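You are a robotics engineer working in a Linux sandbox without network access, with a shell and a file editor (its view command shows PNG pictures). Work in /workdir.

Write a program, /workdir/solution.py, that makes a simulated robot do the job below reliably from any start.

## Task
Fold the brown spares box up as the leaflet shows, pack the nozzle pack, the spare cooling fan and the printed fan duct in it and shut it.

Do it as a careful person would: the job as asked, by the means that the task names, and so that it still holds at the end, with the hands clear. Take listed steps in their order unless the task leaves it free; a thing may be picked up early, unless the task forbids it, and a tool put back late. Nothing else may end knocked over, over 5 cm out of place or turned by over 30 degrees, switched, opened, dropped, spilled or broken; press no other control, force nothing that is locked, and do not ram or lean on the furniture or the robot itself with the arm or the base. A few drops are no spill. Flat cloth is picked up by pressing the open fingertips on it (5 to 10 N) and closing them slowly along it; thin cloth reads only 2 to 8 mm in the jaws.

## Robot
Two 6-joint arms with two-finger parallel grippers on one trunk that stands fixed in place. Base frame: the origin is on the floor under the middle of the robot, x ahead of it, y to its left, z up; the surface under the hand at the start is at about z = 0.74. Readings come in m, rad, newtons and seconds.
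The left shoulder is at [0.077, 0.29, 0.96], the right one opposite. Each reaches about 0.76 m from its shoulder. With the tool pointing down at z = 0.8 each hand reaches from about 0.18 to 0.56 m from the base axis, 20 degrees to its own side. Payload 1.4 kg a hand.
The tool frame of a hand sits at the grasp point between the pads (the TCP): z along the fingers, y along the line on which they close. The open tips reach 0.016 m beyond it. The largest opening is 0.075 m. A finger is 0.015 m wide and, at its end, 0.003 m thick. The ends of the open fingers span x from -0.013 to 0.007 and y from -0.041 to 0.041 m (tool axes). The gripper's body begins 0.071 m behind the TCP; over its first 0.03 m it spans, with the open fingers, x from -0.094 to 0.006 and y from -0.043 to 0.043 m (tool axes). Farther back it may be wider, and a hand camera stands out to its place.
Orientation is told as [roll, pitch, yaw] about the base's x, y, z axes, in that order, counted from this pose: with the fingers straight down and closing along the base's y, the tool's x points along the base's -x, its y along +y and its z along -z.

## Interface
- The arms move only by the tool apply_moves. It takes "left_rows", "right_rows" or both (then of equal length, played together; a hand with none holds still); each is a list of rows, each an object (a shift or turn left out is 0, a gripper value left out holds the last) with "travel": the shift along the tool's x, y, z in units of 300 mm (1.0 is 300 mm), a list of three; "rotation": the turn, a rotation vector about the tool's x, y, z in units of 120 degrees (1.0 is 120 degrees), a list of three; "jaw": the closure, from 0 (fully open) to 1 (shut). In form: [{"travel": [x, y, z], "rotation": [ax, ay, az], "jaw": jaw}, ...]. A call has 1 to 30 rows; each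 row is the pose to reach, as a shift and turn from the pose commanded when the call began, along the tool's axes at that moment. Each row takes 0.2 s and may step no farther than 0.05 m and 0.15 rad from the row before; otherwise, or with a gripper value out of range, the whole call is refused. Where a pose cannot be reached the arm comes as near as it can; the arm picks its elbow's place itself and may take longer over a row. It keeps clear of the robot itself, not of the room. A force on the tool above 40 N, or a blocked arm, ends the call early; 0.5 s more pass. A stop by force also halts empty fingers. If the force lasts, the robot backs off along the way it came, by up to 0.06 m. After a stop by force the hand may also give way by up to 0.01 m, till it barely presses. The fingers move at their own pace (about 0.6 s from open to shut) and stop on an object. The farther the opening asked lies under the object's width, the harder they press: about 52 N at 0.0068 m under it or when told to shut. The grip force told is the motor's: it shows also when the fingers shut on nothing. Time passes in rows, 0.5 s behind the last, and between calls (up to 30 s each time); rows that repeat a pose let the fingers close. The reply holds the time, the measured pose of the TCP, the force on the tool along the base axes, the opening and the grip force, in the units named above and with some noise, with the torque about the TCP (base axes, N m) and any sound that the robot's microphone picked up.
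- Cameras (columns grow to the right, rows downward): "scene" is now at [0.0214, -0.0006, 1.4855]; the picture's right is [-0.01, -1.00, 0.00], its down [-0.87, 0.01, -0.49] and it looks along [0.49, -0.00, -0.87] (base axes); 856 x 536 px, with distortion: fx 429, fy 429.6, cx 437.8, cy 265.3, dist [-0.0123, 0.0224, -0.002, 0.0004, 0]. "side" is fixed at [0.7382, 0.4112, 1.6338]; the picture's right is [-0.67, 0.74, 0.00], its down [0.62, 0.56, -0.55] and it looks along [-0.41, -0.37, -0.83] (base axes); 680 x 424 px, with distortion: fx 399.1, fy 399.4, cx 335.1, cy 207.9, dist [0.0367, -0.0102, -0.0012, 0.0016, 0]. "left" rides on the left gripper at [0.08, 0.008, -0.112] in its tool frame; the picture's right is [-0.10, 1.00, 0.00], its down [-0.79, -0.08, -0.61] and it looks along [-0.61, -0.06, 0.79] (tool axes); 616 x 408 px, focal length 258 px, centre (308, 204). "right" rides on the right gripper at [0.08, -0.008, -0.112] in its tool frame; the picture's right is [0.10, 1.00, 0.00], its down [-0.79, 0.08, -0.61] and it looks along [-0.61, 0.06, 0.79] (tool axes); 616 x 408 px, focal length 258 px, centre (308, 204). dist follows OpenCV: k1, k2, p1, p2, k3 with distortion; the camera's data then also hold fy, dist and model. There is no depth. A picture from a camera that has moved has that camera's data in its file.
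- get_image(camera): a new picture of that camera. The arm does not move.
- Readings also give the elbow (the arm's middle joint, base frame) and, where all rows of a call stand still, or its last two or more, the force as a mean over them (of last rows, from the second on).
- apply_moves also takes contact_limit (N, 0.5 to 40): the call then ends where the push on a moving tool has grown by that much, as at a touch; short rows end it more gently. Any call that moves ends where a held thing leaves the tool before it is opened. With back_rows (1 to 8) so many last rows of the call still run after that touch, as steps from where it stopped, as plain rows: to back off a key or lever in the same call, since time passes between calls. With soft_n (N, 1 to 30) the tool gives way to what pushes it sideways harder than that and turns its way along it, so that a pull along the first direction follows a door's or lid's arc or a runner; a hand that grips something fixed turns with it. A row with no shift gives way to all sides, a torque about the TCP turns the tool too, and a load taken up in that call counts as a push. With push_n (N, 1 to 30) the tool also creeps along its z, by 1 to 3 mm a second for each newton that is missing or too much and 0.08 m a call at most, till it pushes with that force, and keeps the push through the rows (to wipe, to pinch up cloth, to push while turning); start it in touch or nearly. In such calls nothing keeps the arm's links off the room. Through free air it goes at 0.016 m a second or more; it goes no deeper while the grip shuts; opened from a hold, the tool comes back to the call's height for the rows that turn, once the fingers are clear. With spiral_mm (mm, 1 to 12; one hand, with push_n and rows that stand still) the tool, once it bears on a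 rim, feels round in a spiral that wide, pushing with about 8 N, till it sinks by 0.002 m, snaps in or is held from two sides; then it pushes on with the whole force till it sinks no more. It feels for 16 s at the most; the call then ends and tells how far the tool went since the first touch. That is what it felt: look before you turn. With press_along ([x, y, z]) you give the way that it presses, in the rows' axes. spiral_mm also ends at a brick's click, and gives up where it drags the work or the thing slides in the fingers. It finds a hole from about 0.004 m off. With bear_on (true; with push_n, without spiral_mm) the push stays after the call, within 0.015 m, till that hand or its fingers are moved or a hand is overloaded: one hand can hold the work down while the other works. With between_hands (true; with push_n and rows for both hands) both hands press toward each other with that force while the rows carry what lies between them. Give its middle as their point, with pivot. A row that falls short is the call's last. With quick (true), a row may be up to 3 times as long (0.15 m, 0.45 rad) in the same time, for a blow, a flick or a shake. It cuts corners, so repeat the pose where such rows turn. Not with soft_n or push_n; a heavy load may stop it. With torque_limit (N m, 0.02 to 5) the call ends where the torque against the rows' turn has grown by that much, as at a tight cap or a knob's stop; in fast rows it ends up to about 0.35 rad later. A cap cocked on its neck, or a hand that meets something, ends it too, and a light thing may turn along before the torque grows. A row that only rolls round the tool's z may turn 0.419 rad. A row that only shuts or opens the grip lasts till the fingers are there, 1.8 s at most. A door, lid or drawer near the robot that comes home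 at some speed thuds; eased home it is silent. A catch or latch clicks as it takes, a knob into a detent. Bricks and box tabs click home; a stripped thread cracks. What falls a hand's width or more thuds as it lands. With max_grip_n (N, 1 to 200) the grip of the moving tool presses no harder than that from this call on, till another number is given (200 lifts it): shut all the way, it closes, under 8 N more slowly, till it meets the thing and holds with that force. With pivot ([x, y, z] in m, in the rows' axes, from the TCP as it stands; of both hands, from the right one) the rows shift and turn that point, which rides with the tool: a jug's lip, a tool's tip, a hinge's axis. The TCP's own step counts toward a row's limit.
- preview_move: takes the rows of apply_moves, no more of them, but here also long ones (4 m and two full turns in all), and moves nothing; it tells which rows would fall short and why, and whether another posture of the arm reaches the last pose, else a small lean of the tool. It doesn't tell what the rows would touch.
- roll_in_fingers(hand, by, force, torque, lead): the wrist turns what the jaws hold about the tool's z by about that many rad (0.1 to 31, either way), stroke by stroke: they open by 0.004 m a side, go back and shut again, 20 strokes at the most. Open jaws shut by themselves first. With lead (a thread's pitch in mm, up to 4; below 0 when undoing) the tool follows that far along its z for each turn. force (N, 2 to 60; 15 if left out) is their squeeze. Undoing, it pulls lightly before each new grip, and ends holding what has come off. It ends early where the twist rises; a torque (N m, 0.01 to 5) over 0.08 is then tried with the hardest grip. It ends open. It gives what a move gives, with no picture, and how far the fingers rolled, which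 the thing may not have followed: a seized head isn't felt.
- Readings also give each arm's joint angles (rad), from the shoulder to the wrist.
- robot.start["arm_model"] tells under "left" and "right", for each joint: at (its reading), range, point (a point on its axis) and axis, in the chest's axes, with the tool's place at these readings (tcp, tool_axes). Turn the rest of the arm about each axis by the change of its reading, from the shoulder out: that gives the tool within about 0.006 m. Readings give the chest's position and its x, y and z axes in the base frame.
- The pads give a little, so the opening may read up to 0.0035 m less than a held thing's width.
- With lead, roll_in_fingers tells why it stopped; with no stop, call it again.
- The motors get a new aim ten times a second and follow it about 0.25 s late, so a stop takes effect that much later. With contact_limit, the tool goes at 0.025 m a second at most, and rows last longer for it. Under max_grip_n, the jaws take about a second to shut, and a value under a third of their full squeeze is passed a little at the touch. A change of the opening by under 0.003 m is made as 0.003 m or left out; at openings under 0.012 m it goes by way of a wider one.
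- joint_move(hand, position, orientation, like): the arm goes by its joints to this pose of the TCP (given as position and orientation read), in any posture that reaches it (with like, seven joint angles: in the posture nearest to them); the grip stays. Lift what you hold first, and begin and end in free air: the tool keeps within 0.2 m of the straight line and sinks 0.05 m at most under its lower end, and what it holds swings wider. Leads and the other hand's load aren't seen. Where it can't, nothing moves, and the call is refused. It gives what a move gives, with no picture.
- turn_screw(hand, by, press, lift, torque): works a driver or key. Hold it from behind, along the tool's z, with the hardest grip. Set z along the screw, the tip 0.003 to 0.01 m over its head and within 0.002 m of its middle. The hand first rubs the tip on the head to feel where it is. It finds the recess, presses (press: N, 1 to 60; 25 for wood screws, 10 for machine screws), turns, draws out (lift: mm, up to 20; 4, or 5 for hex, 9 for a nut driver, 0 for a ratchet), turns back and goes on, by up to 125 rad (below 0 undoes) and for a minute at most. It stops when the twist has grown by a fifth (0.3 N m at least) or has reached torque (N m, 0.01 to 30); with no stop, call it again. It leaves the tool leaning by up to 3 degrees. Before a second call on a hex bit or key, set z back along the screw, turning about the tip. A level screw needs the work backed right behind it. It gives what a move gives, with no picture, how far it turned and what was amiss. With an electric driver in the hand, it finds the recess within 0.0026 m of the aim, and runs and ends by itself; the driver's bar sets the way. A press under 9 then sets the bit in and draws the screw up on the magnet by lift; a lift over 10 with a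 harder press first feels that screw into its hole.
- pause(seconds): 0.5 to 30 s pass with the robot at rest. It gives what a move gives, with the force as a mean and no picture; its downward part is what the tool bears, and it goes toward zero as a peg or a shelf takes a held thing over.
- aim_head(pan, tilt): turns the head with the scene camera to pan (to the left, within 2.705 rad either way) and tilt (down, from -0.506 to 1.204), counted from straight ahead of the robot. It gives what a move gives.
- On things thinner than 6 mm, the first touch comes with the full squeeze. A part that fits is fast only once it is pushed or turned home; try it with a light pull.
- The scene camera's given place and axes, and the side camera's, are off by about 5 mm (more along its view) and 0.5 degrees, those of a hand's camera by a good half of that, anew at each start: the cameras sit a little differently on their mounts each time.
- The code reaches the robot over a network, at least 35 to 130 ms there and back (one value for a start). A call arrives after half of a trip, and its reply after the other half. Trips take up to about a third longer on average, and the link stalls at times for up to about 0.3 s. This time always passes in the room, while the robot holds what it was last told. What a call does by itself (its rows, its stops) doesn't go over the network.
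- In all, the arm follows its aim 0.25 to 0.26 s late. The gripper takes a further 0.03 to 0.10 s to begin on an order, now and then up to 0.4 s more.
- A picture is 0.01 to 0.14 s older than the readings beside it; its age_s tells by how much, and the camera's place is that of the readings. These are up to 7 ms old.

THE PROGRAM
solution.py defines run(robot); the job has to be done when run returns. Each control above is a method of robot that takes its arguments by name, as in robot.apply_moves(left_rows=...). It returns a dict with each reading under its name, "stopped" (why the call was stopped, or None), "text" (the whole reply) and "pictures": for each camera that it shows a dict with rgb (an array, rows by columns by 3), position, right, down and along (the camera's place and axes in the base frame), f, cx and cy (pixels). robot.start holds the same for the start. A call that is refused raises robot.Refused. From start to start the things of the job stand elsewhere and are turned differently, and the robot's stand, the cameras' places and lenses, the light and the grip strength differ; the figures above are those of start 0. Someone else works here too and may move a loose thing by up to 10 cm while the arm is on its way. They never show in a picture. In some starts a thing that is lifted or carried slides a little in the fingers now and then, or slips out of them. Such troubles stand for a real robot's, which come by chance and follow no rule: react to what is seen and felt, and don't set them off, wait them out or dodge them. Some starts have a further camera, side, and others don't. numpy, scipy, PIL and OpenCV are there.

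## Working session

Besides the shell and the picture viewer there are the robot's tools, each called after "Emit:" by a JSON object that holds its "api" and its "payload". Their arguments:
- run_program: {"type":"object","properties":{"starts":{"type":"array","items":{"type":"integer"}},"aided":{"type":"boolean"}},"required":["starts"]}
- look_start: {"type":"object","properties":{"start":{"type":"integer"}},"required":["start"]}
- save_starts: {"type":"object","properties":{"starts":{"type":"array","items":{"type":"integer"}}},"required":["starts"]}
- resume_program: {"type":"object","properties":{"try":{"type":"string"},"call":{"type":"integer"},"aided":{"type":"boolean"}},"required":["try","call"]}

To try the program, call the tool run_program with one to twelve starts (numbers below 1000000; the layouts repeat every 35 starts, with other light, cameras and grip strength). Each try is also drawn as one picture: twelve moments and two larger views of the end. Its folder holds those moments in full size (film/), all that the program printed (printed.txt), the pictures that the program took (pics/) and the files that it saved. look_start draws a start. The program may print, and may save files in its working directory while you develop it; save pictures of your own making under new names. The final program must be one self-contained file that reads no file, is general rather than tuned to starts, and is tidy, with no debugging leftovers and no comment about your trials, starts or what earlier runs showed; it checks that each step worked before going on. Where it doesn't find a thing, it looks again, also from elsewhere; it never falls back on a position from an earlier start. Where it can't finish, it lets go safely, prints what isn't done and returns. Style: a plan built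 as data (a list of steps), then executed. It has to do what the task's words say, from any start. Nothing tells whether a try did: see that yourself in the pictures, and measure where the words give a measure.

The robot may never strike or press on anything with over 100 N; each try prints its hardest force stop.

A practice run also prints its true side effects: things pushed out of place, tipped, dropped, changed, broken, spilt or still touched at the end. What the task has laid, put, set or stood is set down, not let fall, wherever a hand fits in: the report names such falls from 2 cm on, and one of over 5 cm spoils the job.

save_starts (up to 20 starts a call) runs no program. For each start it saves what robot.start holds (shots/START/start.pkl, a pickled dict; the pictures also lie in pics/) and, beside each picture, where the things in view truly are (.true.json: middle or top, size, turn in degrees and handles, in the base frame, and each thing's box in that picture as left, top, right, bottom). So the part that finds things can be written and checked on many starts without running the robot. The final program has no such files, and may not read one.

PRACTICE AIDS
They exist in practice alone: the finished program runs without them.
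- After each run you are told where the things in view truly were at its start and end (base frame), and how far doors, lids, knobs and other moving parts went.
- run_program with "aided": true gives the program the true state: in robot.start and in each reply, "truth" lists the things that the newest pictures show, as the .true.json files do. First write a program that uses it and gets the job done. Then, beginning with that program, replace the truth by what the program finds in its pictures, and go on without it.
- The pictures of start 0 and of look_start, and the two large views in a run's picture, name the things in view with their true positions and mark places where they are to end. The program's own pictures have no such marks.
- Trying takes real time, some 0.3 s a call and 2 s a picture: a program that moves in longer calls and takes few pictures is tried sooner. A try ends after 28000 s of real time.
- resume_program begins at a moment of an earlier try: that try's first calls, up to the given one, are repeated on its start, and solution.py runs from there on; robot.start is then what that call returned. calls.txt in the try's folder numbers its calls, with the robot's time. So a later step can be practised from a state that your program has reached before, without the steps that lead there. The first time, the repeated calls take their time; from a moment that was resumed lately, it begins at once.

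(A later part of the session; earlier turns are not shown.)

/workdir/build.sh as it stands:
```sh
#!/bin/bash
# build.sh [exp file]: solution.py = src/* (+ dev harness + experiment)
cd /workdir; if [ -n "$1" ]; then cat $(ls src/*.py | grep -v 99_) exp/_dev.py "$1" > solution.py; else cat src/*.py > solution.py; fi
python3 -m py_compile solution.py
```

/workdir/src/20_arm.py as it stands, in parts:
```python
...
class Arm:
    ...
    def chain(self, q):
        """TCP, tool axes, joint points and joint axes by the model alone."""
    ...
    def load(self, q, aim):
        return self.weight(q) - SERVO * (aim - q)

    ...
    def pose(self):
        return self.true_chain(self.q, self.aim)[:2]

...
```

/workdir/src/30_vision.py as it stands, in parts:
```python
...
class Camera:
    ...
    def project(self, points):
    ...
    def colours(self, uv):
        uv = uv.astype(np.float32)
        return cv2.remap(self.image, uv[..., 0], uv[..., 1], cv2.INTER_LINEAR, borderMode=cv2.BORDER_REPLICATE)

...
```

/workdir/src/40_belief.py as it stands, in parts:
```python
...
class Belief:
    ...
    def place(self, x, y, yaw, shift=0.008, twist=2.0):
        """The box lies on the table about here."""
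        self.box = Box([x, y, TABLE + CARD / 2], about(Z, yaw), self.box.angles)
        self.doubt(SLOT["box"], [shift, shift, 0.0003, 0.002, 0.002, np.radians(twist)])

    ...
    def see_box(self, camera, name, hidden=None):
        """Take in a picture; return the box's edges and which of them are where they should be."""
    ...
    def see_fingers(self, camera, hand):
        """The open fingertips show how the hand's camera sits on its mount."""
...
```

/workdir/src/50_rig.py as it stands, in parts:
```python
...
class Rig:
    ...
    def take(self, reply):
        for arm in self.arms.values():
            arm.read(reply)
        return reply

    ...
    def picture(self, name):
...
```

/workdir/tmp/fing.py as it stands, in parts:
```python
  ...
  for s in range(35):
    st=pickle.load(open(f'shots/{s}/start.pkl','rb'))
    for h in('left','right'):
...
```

View /workdir/start0/pics/000_scene.png

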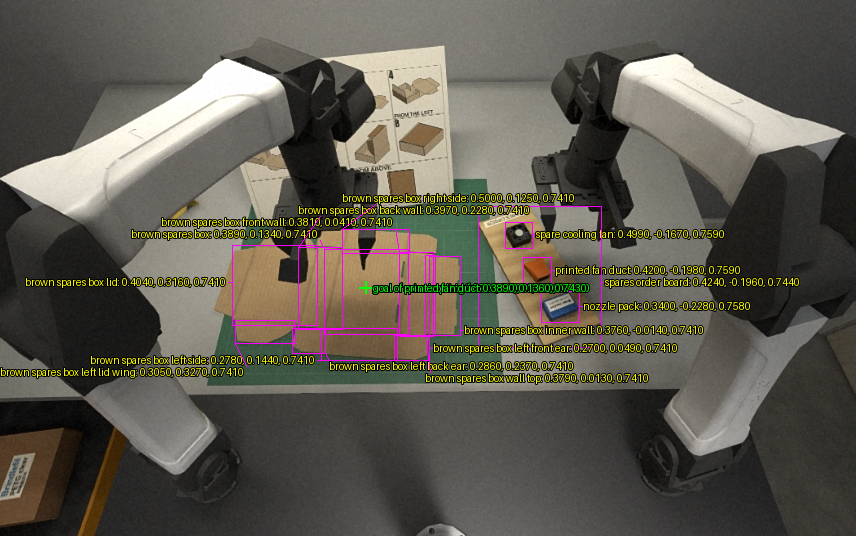

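```bash
cd /workdir && cat dev/box.py | sed -n 1,200p | tail -60; cat tmp/cal3.py | head -60; cat dev/mont.py; cat v.sh; cat dev/mot.py | tail -50
```

```text
 'fearL':('sideL',(-111,-65.7),(0,-1),_mir(FEAR)),'fearR':('sideR',(111,-65.7),(0,-1),FEAR),
 'bearL':('sideL',(-111,65.7),(0,1),_mir(BEAR)),'bearR':('sideR',(111,65.7),(0,1),BEAR),
 'front':('base',(0,-69.1),(0,-1),_sym([(86.5,-118),(86.5,-69.1)])),
 'top':('front',(0,-118),(0,-1),_sym([(84,-124.7),(84,-118)])),
 'inner':('top',(0,-124.7),(0,-1),_sym([(81,-171.5),(84,-124.7)])),
 'back':('base',(0,69.2),(0,1),_sym([(86.5,69.2),(86.5,118.1)])),
 'lid':('back',(0,118.1),(0,1),_sym([(82.4,118.1),(82.4,246.2)])),
 'wingL':('lid',(-82,182),(-1,0),_mir(WING)),'wingR':('lid',(82,182),(1,0),WING),
 'flap':('lid',(0,246.2),(0,1),_sym([(77,246.2),(65.5,286)]))}
NAMES=list(PANELS); HINGES=NAMES[1:]; PI={n:i for i,n in enumerate(NAMES)}
TRUTH={'left side':'sideL','right side':'sideR','left front ear':'fearL','right front ear':'fearR','left back ear':'bearL','right back ear':'bearR','front wall':'front','wall top':'top','inner wall':'inner','back wall':'back','lid':'lid','left lid wing':'wingL','right lid wing':'wingR','lid flap':'flap'}
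POLY=[np.array(PANELS[n][3])/1e3 for n in NAMES]
def frames(ang):
    """pose of each panel in the box frame; ang: dict of degrees"""
    out={}
    for n,(par,pt,d,_) in PANELS.items():
        if par is None: out[n]=(np.eye(3),np.zeros(3)); continue
        Rp,tp=out[par]; c=np.array([pt[0],pt[1],0])/1e3
        Rl=expm(np.array([d[1],-d[0],0.])*np.radians(ang.get(n,0)))
        out[n]=(Rp@Rl,Rp@(c-Rl@c)+tp)
    return out
def _inside(P,pts,m=0.0):
    e=np.roll(P,-1,0)-P; n=np.stack([e[:,1],-e[:,0]],1); n/=np.linalg.norm(n,axis=1)[:,None]
    return (pts@n.T-(n*P).sum(1)<m).all(-1)
def _samples(step=0.004):
    S=[]
    def add(i,a,b,kind=None):
        L=np.linalg.norm(b-a); d=(b-a)/L; n=np.array([d[1],-d[0]]); k=max(1,int(L/step))
        for u in (np.arange(k)+.5)/k:
            p=a+(b-a)*u; kk=kind; other=-1
            if kk is None:
                kk=0
                for j,Q in enumerate(POLY):
                    if j!=i and _inside(Q,(p+n*0.0004)[None],1e-6)[0]: kk=1; other=j
                if kk==1 and other>i: continue
                if kk==0 and NAMES[i]=='inner' and p[1]<-0.171 and 0.032<abs(p[0])<0.065: p=p+n*0.0025
            S.append((i,p[0],p[1],n[0],n[1],kk,other))
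    for i,P in enumerate(POLY):
        for a,b in zip(P,np.roll(P,-1,0)): add(i,a,b)
    for s in(-1,1):
        x0,x1=sorted([s*.030,s*.067])
        add(0,np.array([x1,-.0645]),np.array([x0,-.0645]),2); add(0,np.array([x0,-.0597]),np.array([x1,-.0597]),2)
    return np.array(S)
SAM=_samples(); S_I=SAM[:,0].astype(int); S_P=np.c_[SAM[:,1:3],0*SAM[:,0]]; S_N=np.c_[SAM[:,3:5],0*SAM[:,0]]; S_K=SAM[:,5].astype(int); S_O=SAM[:,6].astype(int)
class Cam:
    def __init__(s,c):
        s.p=np.array(c['position'],float); u,_,v=np.linalg.svd(np.array([c['right'],c['down'],c['along']],float).T); s.R=u@v
        s.f=np.array([c['f'],c.get('fy',c['f'])]); s.c=np.array([c['cx'],c['cy']]); s.dist=np.array(c.get('dist',np.zeros(5)),float)
        s.rgb=c.get('rgb')
    def proj(s,P):
        d=(P-s.p)@s.R; z=np.maximum(d[...,2],1e-3); x=d[...,0]/z; y=d[...,1]/z
        k1,k2,p1,p2,k3=s.dist; r2=np.minimum(x*x+y*y,3); g=1+k1*r2+k2*r2**2+k3*r2**3
        return np.stack([x*g+2*p1*x*y+p2*(r2+2*x*x), y*g+p1*(r2+2*y*y)+2*p2*x*y],-1)*s.f+s.c-0.5
    def ray(s,uv):
        K=np.array([[s.f[0],0,s.c[0]-.5],[0,s.f[1],s.c[1]-.5],[0,0,1]])
        n=cv2.undistortPoints(np.array(uv,float).reshape(-1,1,2),K,s.dist).reshape(-1,2)
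        return np.c_[n,np.ones(len(n))]@s.R.T
    def onplane(s,uv,z):
        r=s.ray(uv); return s.p+r*((z-s.p[2])/r[:,2])[:,None]
def Rz(a): return expm([0,0,a])
import sys,glob,pickle; sys.path.insert(0,'dev')
from see import *
from box import TRUTH
def boxtruth(tr):
    ctr={'box':(0,0),'lid':(0,182.15),'inner':(0,-149.3),'back':(0,93.65),'front':(0,-93.55),'top':(0,-121.35),'sideL':(-111.1,0),'sideR':(111.1,0)}
    n=[k for k in ctr if k in tr]; A=np.array([ctr[k] for k in n])/1e3; B=np.array([tr[k]['centre'][:2] for k in n])
    a,b=A-A.mean(0),B-B.mean(0); y=np.arctan2((a[:,0]*b[:,1]-a[:,1]*b[:,0]).sum(),(a*b).sum())
    return np.r_[B.mean(0)-Rz(y)[:2,:2]@A.mean(0),.74+T/2],y
if __name__=='__main__':
  for run in sys.argv[1:]:
    log=pickle.load(open(run+'/log.pkl','rb')); c,a=boxtruth(log[-1][4]['truth']); R,t=posed(Rz(a),c,np.zeros(15))
    files=sorted(f for f in glob.glob(run+'/pics/*.png') if not f.split('/')[-1].startswith('000'))
    pics=[log[i-1] for i,l in enumerate(log) if l[0]=='pic']; out=[]
    for f,l in zip(files,pics):
        h=f.split('_')[-1][:-4]
        if h not in('left','right'): continue
        cam=load(f); x,n,N,e,Hs,R0,p0,res=fitcam(cam,R,t)
        print(f[-13:-4],n,N,round(e,2),np.round(x[:3]*1e3,1),np.round(np.degrees(x[3:]),1))
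        out.append(dict(h=h,r=l[1],cmd=l[4]['qc'][h],x=x,H=Hs,R0=R0,p0=p0,n=n,e=e,res=res,f=f))
    pickle.dump(out,open(run+'/cal.pkl','wb'))
import sys,cv2,numpy as np,glob
def mont(files,out,cols=3,scale=1.0,crop=None,rot=False):
    ims=[]
    for f in files:
        im=cv2.imread(f) if isinstance(f,str) else f
        if crop and isinstance(f,str) and ('scene' in f or 'film' in f): im=im[crop[1]:crop[3],crop[0]:crop[2]]
        if rot and isinstance(f,str) and ('left' in f.split('/')[-1] or 'right' in f.split('/')[-1]): im=cv2.rotate(im,cv2.ROTATE_180)
        if ims: 
            s=min(ims[0].shape[1]/im.shape[1],ims[0].shape[0]/im.shape[0]); im=cv2.resize(im,None,fx=s,fy=s,interpolation=cv2.INTER_CUBIC)
            c=np.zeros_like(ims[0]); c[:im.shape[0],:im.shape[1]]=im[:c.shape[0],:c.shape[1]]; im=c
        else: im=cv2.resize(im,None,fx=scale,fy=scale,interpolation=cv2.INTER_CUBIC)
        if isinstance(f,str): cv2.putText(im,f.split('/')[-1][:-4],(5,18),0,.55,(0,255,255),1)
        ims.append(im)
    while len(ims)%cols: ims.append(np.zeros_like(ims[0]))
    cv2.imwrite(out,np.vstack([np.hstack(ims[i:i+cols]) for i in range(0,len(ims),cols)]))
if __name__=='__main__':
    import argparse
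    a=argparse.ArgumentParser(); a.add_argument('f',nargs='+'); a.add_argument('-o',default='/workdir/tmp/a.png'); a.add_argument('-c',type=int,default=3); a.add_argument('-s',type=float,default=1); a.add_argument('--crop',type=int,nargs=4); a.add_argument('-r',action='store_true')
    a=a.parse_args(); mont(a.f,a.o,a.c,a.s,a.crop,a.r)
#!/bin/bash
d=$(/workdir/last.sh); echo $d; cat $d/log.txt; tail -5 $d/printed.txt
python3 /workdir/dev/mont.py $(ls $d/pics/*.png | grep -v /000_) -c ${1:-3} -s ${2:-1.2} --crop 180 130 560 400
        for h in seq:
            q=s.qc[h]; raw[h]=[]; qs[h]=[]; c=s.ch[h]
            for p,R,g,W in seq[h]:
                d=s.dq(h,q); lim=c.lim; c.lim=lim+d[:,None]; qt,e=c.ik(p,R,q+d,0.02); c.lim=lim
                q=qt-d+c.fk(qt,True)[2].T@W/KP; raw[h].append(c.fk(q)); qs[h].append(q)
                if e>0.002: log('   IK short',h,round(e,3),np.round(q,2))
        N=len(next(iter(seq.values())))
        for a in range(0,N,30):
            args={}
            for h in seq:
                p0,Rc=s.raw[h]
                args[h+'_rows']=[dict(travel=(Rc.T@(p-p0)/0.3).tolist(),rotation=(logm(Rc.T@R)/np.radians(120)).tolist(),jaw=1.0 if shut else float(np.clip(1-P[2]/75,0,1))) for (p,R),P in zip(raw[h][a:a+30],seq[h][a:a+30])]
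            r=s.r.apply_moves(**args,**kw)
            for h in seq: s.cmd[h]=seq[h][a:a+30][-1]; s.raw[h]=raw[h][a:a+30][-1]; s.qc[h]=qs[h][a:a+30][-1]
            s.note(r,'go')
            extra=[l for l in r['text'].split('\n') if not l.startswith(('left_','right_','t:','chest','head','left joints','right joints'))]
            if extra: log('   >>',extra)
            if r['stopped'] or any('short' in l for l in extra):
                log('STOPPED',r['stopped'])
                for h in seq: s.cmd[h]=s.meas(h); s.qc[h]=s.q(h); s.raw[h]=s.ch[h].fk(s.q(h))
                if not kw: raise Abort()
                break
        return r
    def jgo(s,h,q,g=None):
        c=s.ch[h]; q0=s.qc[h]; g=s.cmd[h][2] if g is None else g
        n=int(np.abs(q-q0).sum()/.085)+2; Q=[q0+(q-q0)*j/n for j in range(1,n+1)]
        for a in range(0,n,30):
            p0,Rc=s.raw[h]; raw=[c.fk(x) for x in Q[a:a+30]]
            r=s.r.apply_moves(**{h+'_rows':[dict(travel=(Rc.T@(p-p0)/0.3).tolist(),rotation=(logm(Rc.T@R)/np.radians(120)).tolist(),jaw=1-g/75) for p,R in raw]})
            s.raw[h]=raw[-1]; s.qc[h]=Q[a:a+30][-1]; s.cmd[h]=(*raw[-1],g,np.zeros(6)); s.note(r,'go')
            if r['stopped'] or 'short' in r['text']:
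                log('STOPPED',r['stopped'],[l for l in r['text'].split('\n') if 'short' in l]); s.qc[h]=s.q(h); s.raw[h]=(np.array(r[h+'_position']),rpy2R(r[h+'_orientation'])); raise Abort()
    def show(s,hs,tag=''):
        o=f'{s.n:3d} {tag}'
        for h in hs:
            h={'l':'left','r':'right'}[h]
            p,R,*_=s.meas(h); pc,Rc,*_=s.cmd[h]; t=s.tip(h); e=t-s.Rb.T@(pc+.016*Rc[:,2]-s.c)*1e3
            o+=f" {h[0]}:{t[0]:.0f},{t[1]:.0f},{t[2]:.1f} e {e[0]:.0f},{e[1]:.0f},{e[2]:.0f} F {','.join(f'{x:.0f}' for x in s.Rb.T@s.last[h+'_contact_force'])} g{s.last[h+'_finger_gap']*1e3:.0f}/{s.last[h+'_grip_force']:.0f} dR {','.join(f'{x:.1f}' for x in np.degrees(s.Rb.T@logm(R@Rc.T)))} |"
        b=s.fresh.get('box')
        if b: d=s.Rb.T@(np.array(b['centre'])-s.c)*1e3; o+=f" box {d[0]:.0f},{d[1]:.0f},{d[2]:.0f} y{b['yaw']:.0f} t{b['tilt']}"
        log(o,' '.join(f"{n}={t['now']:.0f}" for n,t in s.fresh.items() if 'now' in t and abs(t['now'])>0.5))
def S(a): return np.sin(np.radians(a))
def C(a): return np.cos(np.radians(a))
def runner(f,state=None):
    def run(robot):
        b=Bot(robot,state)
        try: f(b)
        except Abort: b.pic('scene'); b.pic('side')
        finally: b.save()
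    return run
```

```bash
cd /workdir && ./build.sh && cp solution.py tmp/sol.py && python3 - <<'E'
import pickle
log=pickle.load(open('runs/020_start30/log.pkl','rb'))
print(len(log)); 
for l in log[:6]: print(l[0],type(l[1]),[type(x) for x in l[2:]])
print(log[0][1].keys()); print(log[0][4].keys()); print(log[0][4]['qc'])
s=pickle.load(open('shots/30/start.pkl','rb')); print(s.keys()); print(s['pictures']['left'].keys())
E
ls runs/020_start30/pics | head; cat runs/020_start30/pics/001*json; cat shots/30/pics/000_scene.true.json | head -c 1500
```

```text
248
start <class 'dict'> [<class 'dict'>, <class 'dict'>, <class 'dict'>]
go <class 'dict'> [<class 'dict'>, <class 'dict'>, <class 'dict'>]
pic <class 'dict'> [<class 'dict'>, <class 'dict'>, <class 'dict'>]
go <class 'dict'> [<class 'dict'>, <class 'dict'>, <class 'dict'>]
go <class 'dict'> [<class 'dict'>, <class 'dict'>, <class 'dict'>]
pic <class 'dict'> [<class 'dict'>, <class 'dict'>, <class 'dict'>]
dict_keys(['stopped', 'text', 't', 'left_position', 'left_orientation', 'left_contact_force', 'left_ft_torque', 'left_finger_gap', 'left_grip_force', 'left_joint angles', 'left_elbow', 'right_position', 'right_orientation', 'right_contact_force', 'right_ft_torque', 'right_finger_gap', 'right_grip_force', 'right_joint angles', 'right_elbow', 'chest position', 'chest axes', 'head pan, tilt', 'truth', 'arm_model'])
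dict_keys(['n', 'raw', 'qc', 'truth'])
{'left': array([0.822, 0.398, 1.45 , 1.285, 1.576, 0.819]), 'right': array([0.15 , 0.065, 1.62 , 1.456, 1.566, 0.152])}
dict_keys(['stopped', 'text', 't', 'left_position', 'left_orientation', 'left_contact_force', 'left_ft_torque', 'left_finger_gap', 'left_grip_force', 'left_joint angles', 'left_elbow', 'right_position', 'right_orientation', 'right_contact_force', 'right_ft_torque', 'right_finger_gap', 'right_grip_force', 'right_joint angles', 'right_elbow', 'chest position', 'chest axes', 'head pan, tilt', 'pictures', 'arm_model'])
dict_keys(['position', 'right', 'down', 'along', 'f', 'cx', 'cy', 'age_s', 'rgb'])
000_left.json
000_left.png
000_right.json
000_right.png
000_scene.json
000_scene.png
000_side.json
000_side.png
002_scene.json
002_scene.png
{"time_s": 0.0, "things": [{"name": "brown spares box", "centre": [0.406, 0.064, 0.741], "size": [0.173, 0.138, 0.003], "yaw": -8.0, "tilt": 0, "foot_top_z": [0.74, 0.743], "box": [311, 275, 390, 342]}, {"name": "nozzle pack", "centre": [0.528, -0.223, 0.758], "size": [0.058, 0.038, 0.018], "yaw": -38.0, "tilt": 0, "foot_top_z": [0.749, 0.767], "box": [470, 192, 497, 223]}, {"name": "brown spares box inside", "top": [0.406, 0.066, 0.743], "size": [0.146, 0.101], "yaw": -8.0}, {"name": "spare cooling fan", "centre": [0.424, -0.357, 0.759], "size": [0.04, 0.04, 0.02], "yaw": -38.0, "tilt": 0, "foot_top_z": [0.749, 0.769], "box": [552, 223, 580, 251]}, {"name": "printed fan duct", "centre": [0.476, -0.29, 0.759], "size": [0.042, 0.044, 0.02], "yaw": -38.0, "tilt": 0, "foot_top_z": [0.749, 0.769], "box": [510, 210, 537, 236]}, {"name": "brown spares box left front ear", "centre": [0.283, -0.014, 0.741], "handles": [[0.289, -0.038, 0.741]], "moves": "turns", "axis": [-0.99, 0.14, 0.0], "pivot":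 [0.286, 0.015, 0.741], "now": -0.0, "shut_open": [90.0, 0.0], "box": [388, 334, 424, 362]}, {"name": "brown spares box left side", "centre": [0.295, 0.08, 0.741], "moves": "turns", "axis": [0.14, 0.99, 0.0], "pivot": [0.32, 0.076, 0.741], "now": -0.0, "shut_open": [90.0, 0.0], "box": [311, 335, 390, 369]}, {"name": "brown spares box front wall", "centre": [0.393, -0.029, 0.741], "moves": "turns", "axis": [-0.99, 0.14, 0.0], "pivot": [0.396, -0.004, 0.741], "now": -0.0, "shut_open": [90.0, 0cat: 'runs/020_start30/pics/001*json': No such file or directory
```

```bash
cd /workdir && cat > tmp/t1.py <<'E'
import sys,pickle,glob,json,time; sys.path.insert(0,'tmp')
from sol import *
from PIL import Image
run='runs/020_start30'
log=pickle.load(open(run+'/log.pkl','rb'))
start=pickle.load(open('shots/30/start.pkl','rb'))
class R: pass
r=R(); r.start=start
rig=Rig(r); B=rig.belief
B.place(0.406+0.004,0.064-0.004,-8+1)
for h in HANDS:
    cam=Camera(start['pictures'][h]); B.see_fingers(cam,h); print(h,np.round(rig.arms[h].errors['mount']*1e3,1))
files=sorted(f for f in glob.glob(run+'/pics/*.png') if not f.split('/')[-1].startswith('000'))
pics=[log[i-1] for i,l in enumerate(log) if l[0]=='pic']
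for n,(f,l) in enumerate(zip(files,pics)):
    name=f.split('_')[-1][:-4]
    if name=='side': continue
    pic=json.load(open(f[:-3]+'json')); pic['rgb']=np.array(Image.open(f).convert('RGB'))
    rig.take(l[1])
    for h in HANDS: rig.arms[h].aim=l[4]['qc'][h]
    r.get_image=lambda camera:{'pictures':{camera:pic}}
    t=time.time(); cam=rig.picture(name)
    if name in HANDS: p0,R0=rig.arms[name].pose(); rel0=rig.box.R.T@(p0+R0[:,2]*.016-rig.box.p)
    e,ok=B.see_box(cam,name)
    d=''
    if name in HANDS:
        p0,R0=rig.arms[name].pose(); d=np.round((rig.box.R.T@(p0+R0[:,2]*.016-rig.box.p)-rel0)*1e3,1)
    if n<14 or n%5==0: print(f[-13:-4],ok.sum(),len(ok),d,np.round(rig.box.p,4),round(rig.box.yaw,1),round(time.time()-t,2))
for h in HANDS: print(h,{k:np.round(v*1e3,1).tolist() for k,v in rig.arms[h].errors.items()})
E
python3 tmp/t1.py
```

```text
left [ 4.8 -2.1  2.1  2.7  2.8 -0.7]
right [ 2.   0.7 -1.7 -0.5 -0.4 -0.7]
002_scene 352 362  [0.4109 0.0591 0.7414] -7.6 0.04
/007_left 148 210 [11.8 -1.9 14. ] [0.4093 0.0624 0.7414] -7.6 0.05
/009_left 154 177 [ 0.6 -3.6 -2.5] [0.4073 0.0631 0.7414] -7.4 0.05
/013_left 207 286 [ 1.1 -1.1 -4.4] [0.4061 0.0637 0.7414] -7.3 0.06
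/019_left 197 238 [ 1.9  1.5 -0.7] [0.4064 0.0636 0.7414] -7.3 0.06
/022_left 135 151 [-1.1  1.3 -3. ] [0.4067 0.0635 0.7414] -7.3 0.05
/026_left 106 153 [1.4 1.1 1.2] [0.4067 0.0635 0.7414] -7.3 0.04
/030_left 192 286 [0.6 0.2 0.9] [0.4066 0.0634 0.7414] -7.3 0.06
/034_left 205 257 [1.3 0.1 0.2] [0.4065 0.0634 0.7414] -7.3 0.06
/038_left 193 243 [ 0.3 -0.7  0.2] [0.4065 0.0636 0.7414] -7.3 0.06
/042_left 196 246 [ 0.3  0.4 -0. ] [0.4065 0.0636 0.7414] -7.3 0.05
/045_left 189 233 [-0.4 -0.5 -0.1] [0.4065 0.0637 0.7414] -7.3 0.05
/049_left 140 196 [ 1.   0.4 -0.9] [0.4065 0.0638 0.7414] -7.3 0.05
/053_left 135 173 [-0.6 -0.   0.1] [0.4065 0.0637 0.7414] -7.3 0.05
/061_left 140 181 [0.7 0.1 1.3] [0.4066 0.0637 0.7414] -7.3 0.05
/081_left 201 256 [-0.5 -0.1 -0.5] [0.4068 0.0637 0.7414] -7.4 0.06
/096_left 163 236 [ 0.2 -0.8 -1.2] [0.4069 0.0637 0.7414] -7.4 0.05
/112_left 173 222 [ 0.2  0.3 -0. ] [0.4068 0.0637 0.7414] -7.4 0.05
/126_left 154 165 [ 0.4  0.9 -0.3] [0.4067 0.0637 0.7414] -7.4 0.05
/139_left 135 190 [ 0.5 -0.5 -0.7] [0.4067 0.0637 0.7414] -7.4 0.05
158_right 187 216 [ 3.3 -2.8  4.6] [0.405  0.0636 0.7414] -7.6 0.06
173_right 167 269 [ 0.1 -0.6  0.4] [0.4048 0.0637 0.7414] -7.6 0.05
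188_right 122 186 [ 0.2  0.  -0.2] [0.4048 0.0635 0.7414] -7.6 0.05
202_right 208 383 [-0.4  0.8 -0.3] [0.4046 0.0632 0.7414] -7.6 0.06
217_right 184 336 [-0.3  0.8 -0.8] [0.4047 0.0633 0.7414] -7.6 0.07
234_right 156 191 [ 0.2 -0.7 -1. ] [0.4047 0.0631 0.7414] -7.6 0.06
247_right 152 223 [-0.4  1.4 -0.2] [0.4047 0.0632 0.7414] -7.6 0.06
262_right 148 196 [-0.2 -0.1 -0.4] [0.4047 0.0632 0.7414] -7.6 0.06
278_right 276 388 [-0.6  0.6 -0.1] [0.4047 0.0633 0.7414] -7.6 0.07
left {'zero': [15.4, -5.5, -2.5, 46.6, 72.4, -3.6], 'foot': [8.7, -7.4, -2.5, -3.8, -1.9, -3.0], 'mount': [4.5, -1.2, 2.5, 7.9, 2.4, 2.7], 'flex': [-0.0, -0.2, -0.7, -2.0, 1.6, 0.0], 'play': [-1.0, -0.4, -0.3, -0.4, 2.6, -0.7]}
right {'zero': [-1.5, 2.5, -3.3, 14.7, -28.2, -72.4], 'foot': [5.8, -2.1, -0.9, -0.8, -13.4, 0.6], 'mount': [1.7, -0.0, -3.0, -5.0, 3.7, -2.2], 'flex': [-0.0, -0.1, 0.1, -0.5, 0.5, -0.0], 'play': [-0.5, -0.6, -0.7, -2.1, -5.0, -0.1]}
```

```bash
cd /workdir && python3 - <<'E'
import pickle,numpy as np,sys
sys.path.insert(0,'tmp')
from sol import *
s=pickle.load(open('shots/0/start.pkl','rb'))
a=Arm('left',s); p,R,pts,ax=a.chain(a.q)
print(np.round((pts-p)@R*1e3)); print(np.round(ax@R,2)); print(np.round(np.degrees(a.limits))); print(np.round(pts,3))
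E
ls runs/020_start30/film runs/018_start0/film; ls runs/020_start30/pics | grep side; ls runs/01*/pics/*side* | wc -l
```

```text
[[ 245.  166.   75.]
 [ 228.  155.   35.]
 [ 175.  124. -222.]
 [ -44.   -0. -240.]
 [ -78.  -19. -166.]
 [ -44.   -0. -131.]]
[[-0.    0.01  1.  ]
 [-0.49  0.87 -0.01]
 [-0.49  0.87 -0.01]
 [-0.49  0.87 -0.01]
 [-0.87 -0.49 -0.  ]
 [ 0.    0.   -1.  ]]
[[-148.  -88.    2.  -88.    2. -118.]
 [ 173.  118.  175.   88.  178.  118.]]
[[0.06  0.3   0.919]
 [0.077 0.29  0.96 ]
 [0.13  0.26  1.217]
 [0.349 0.136 1.236]
 [0.383 0.116 1.162]
 [0.349 0.135 1.127]]
runs/018_start0/film:
00_0s.png
01_0s.png
02_6s.png
03_6s.png
04_6s.png
05_12s.png
06_12s.png
07_17s.png
08_17s.png
09_17s.png
10_20s.png
11_20s.png

runs/020_start30/film:
00_0s.png
01_26s.png
02_57s.png
03_95s.png
04_134s.png
05_178s.png
06_229s.png
07_290s.png
08_366s.png
09_461s.png
10_573s.png
11_693s.png
000_side.json
000_side.png
20
```

```bash
cd /workdir && ls runs/01*/pics/*side*png | grep -v /000_; python3 - <<'E'
import cv2,numpy as np
a=cv2.imread('shots/0/pics/000_side.png'); b=cv2.imread('runs/020_start30/film/09_461s.png'); print(a.shape,b.shape)
a=cv2.resize(a,None,fx=1.5,fy=1.5,interpolation=cv2.INTER_CUBIC)
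cv2.imwrite('tmp/a.png',cv2.convertScaleAbs(a,alpha=1.5,beta=10))
E
```

```text
runs/011_start0/pics/024_side.png
runs/014_start0/pics/032_side.png
runs/015_start0/pics/062_side.png
(424, 680, 3) (400, 640, 3)
```

View /workdir/tmp/a.png

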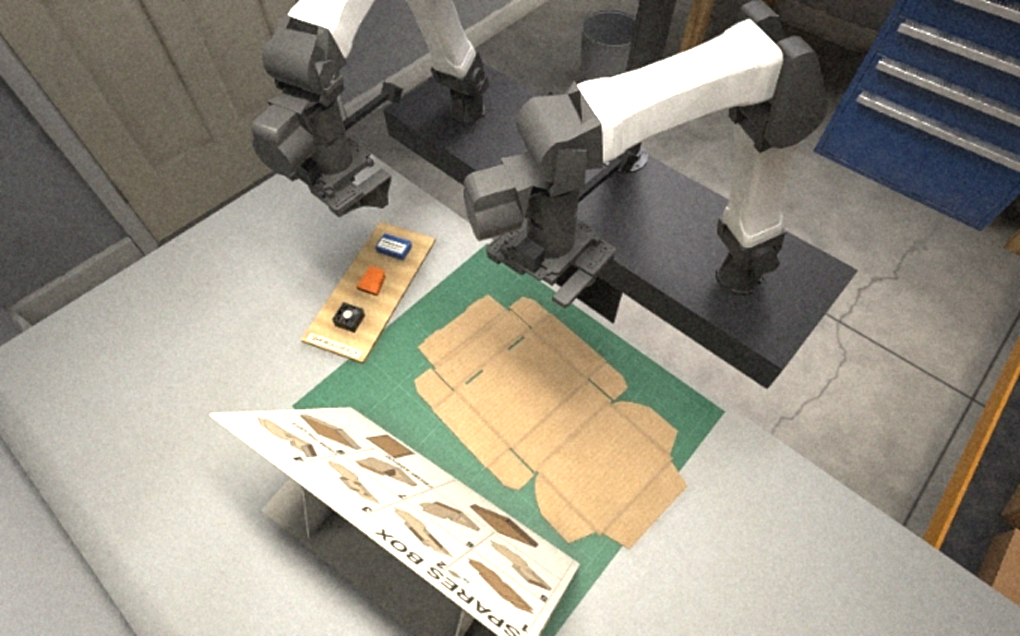

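```bash
cd /workdir && python3 - <<'E'
import json,glob,numpy as np
for s in range(35):
    T={}
    for f in glob.glob(f'shots/{s}/pics/*.true.json'):
        for t in json.load(open(f))['things']: T[t['name']]=t
    if s==0: print([ (k,{a:b for a,b in v.items() if a not in('name','box')}) for k,v in T.items() if 'brown' not in k and ('leaf' in k or 'mat' in k or 'board' in k or 'sheet' in k)]); print([k for k in T if 'brown' not in k])
    b=T.get('brown spares box'); l=[v for k,v in T.items() if 'leaf' in k]; o=T.get('spares order board')
    f=lambda t:(f"{t['centre'][0]:.2f},{t['centre'][1]:5.2f},{t.get('yaw',0):4.0f}" if t else '      -       ')
    print(f"{s:2d} box {f(b)} leaf {f(l[0] if l else None)} board {f(o)}", end='\n' if s%2 else ' | ')
E
```

```text
[('spares order board', {'centre': [0.424, -0.196, 0.744], 'size': [0.12, 0.29, 0.009], 'yaw': 111.0, 'tilt': 0, 'foot_top_z': [0.74, 0.749]})]
['nozzle pack', 'spare cooling fan', 'printed fan duct', 'spares order board']
 0 box 0.39, 0.13,  -5 leaf       -        board 0.42,-0.20, 111 |  1 box 0.40, 0.18,  36 leaf       -        board 0.54,-0.20,  83
 2 box 0.51, 0.16,  13 leaf       -        board       -        |  3 box 0.45, 0.17,  13 leaf       -        board 0.49,-0.19,  97
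 4 box 0.50, 0.23,   3 leaf       -        board       -        |  5 box 0.44, 0.23,  25 leaf       -        board       -       
 6 box 0.51, 0.13,   7 leaf       -        board       -        |  7 box 0.41, 0.11,  -5 leaf       -        board       -       
 8 box 0.39, 0.21,  19 leaf       -        board       -        |  9 box 0.52, 0.25,   9 leaf       -        board 0.51,-0.08, 121
10 box 0.45, 0.24,   3 leaf       -        board 0.38,-0.15,   1 | 11 box 0.39, 0.12,  13 leaf       -        board       -       
12 box 0.45, 0.29,  16 leaf       -        board       -        | 13 box 0.39, 0.24, -25 leaf       -        board       -       
14 box 0.49, 0.18,  -2 leaf       -        board       -        | 15 box 0.49, 0.17, -11 leaf       -        board       -       
16 box 0.44, 0.34,  22 leaf       -        board       -        | 17 box 0.49, 0.13,  25 leaf       -        board 0.47,-0.25,  25
18 box 0.44, 0.29, 171 leaf       -        board 0.42,-0.10, -94 | 19 box 0.53, 0.06,  38 leaf       -        board 0.52,-0.25, -73
20 box 0.38, 0.15,  21 leaf       -        board       -        | 21 box 0.39, 0.10, -22 leaf       -        board 0.55,-0.26,  69
22 box 0.46, 0.18,  11 leaf       -        board       -        | 23 box 0.43, 0.26, -28 leaf       -        board 0.49,-0.10, -45
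24 box 0.51, 0.24, -16 leaf       -        board 0.52,-0.16,  14 | 25 box 0.46, 0.15,  28 leaf       -        board       -       
26 box 0.47, 0.16,  19 leaf       -        board 0.47,-0.20, -63 | 27 box 0.46, 0.20,   7 leaf       -        board       -       
28 box 0.43, 0.15,  26 leaf       -        board       -        | 29 box 0.46, 0.16, -14 leaf       -        board       -       
30 box 0.41, 0.06,  -8 leaf       -        board 0.47,-0.29, -38 | 31 box 0.40, 0.18,  17 leaf       -        board       -       
32 box 0.42, 0.04,  -4 leaf       -        board 0.44,-0.30,-169 | 33 box 0.48, 0.24,  24 leaf       -        board       -       
34 box 0.39, 0.28,-163 leaf       -        board       -        | 
```

```bash
cd /workdir && cat > tmp/top.py <<'E'
import sys,pickle; sys.path.insert(0,'tmp')
from sol import *
ims=[]
for s in map(int,sys.argv[1:]):
    st=pickle.load(open(f'shots/{s}/start.pkl','rb')); c=Camera(st['pictures']['scene'])
    xs=np.arange(0.85,0.15,-0.003); ys=np.arange(0.68,-0.48,-0.003)
    P=np.stack(list(np.meshgrid(xs,ys,indexing='ij'))+[np.full((len(xs),len(ys)),TABLE)],-1)
    im=c.colours(c.project(P)).astype(np.uint8)[...,::-1].copy()
    for x in np.arange(.2,.85,.1): cv2.line(im,(0,int((.85-x)/.003)),(8,int((.85-x)/.003)),(0,255,255),1)
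    for y in (0,.3,-.3): cv2.line(im,(int((.68-y)/.003),225),(int((.68-y)/.003),235),(0,255,255),1)
    cv2.putText(im,str(s),(12,18),0,.55,(0,255,255),1); ims.append(im)
while len(ims)%4: ims.append(ims[0]*0)
cv2.imwrite('tmp/a.png',np.vstack([np.hstack(ims[i:i+4]) for i in range(0,len(ims),4)]))
E
python3 tmp/top.py 1 2 4 9 10 12 13 16 18 19 21 23 24 32 33 34
```

```text
(no output)
```

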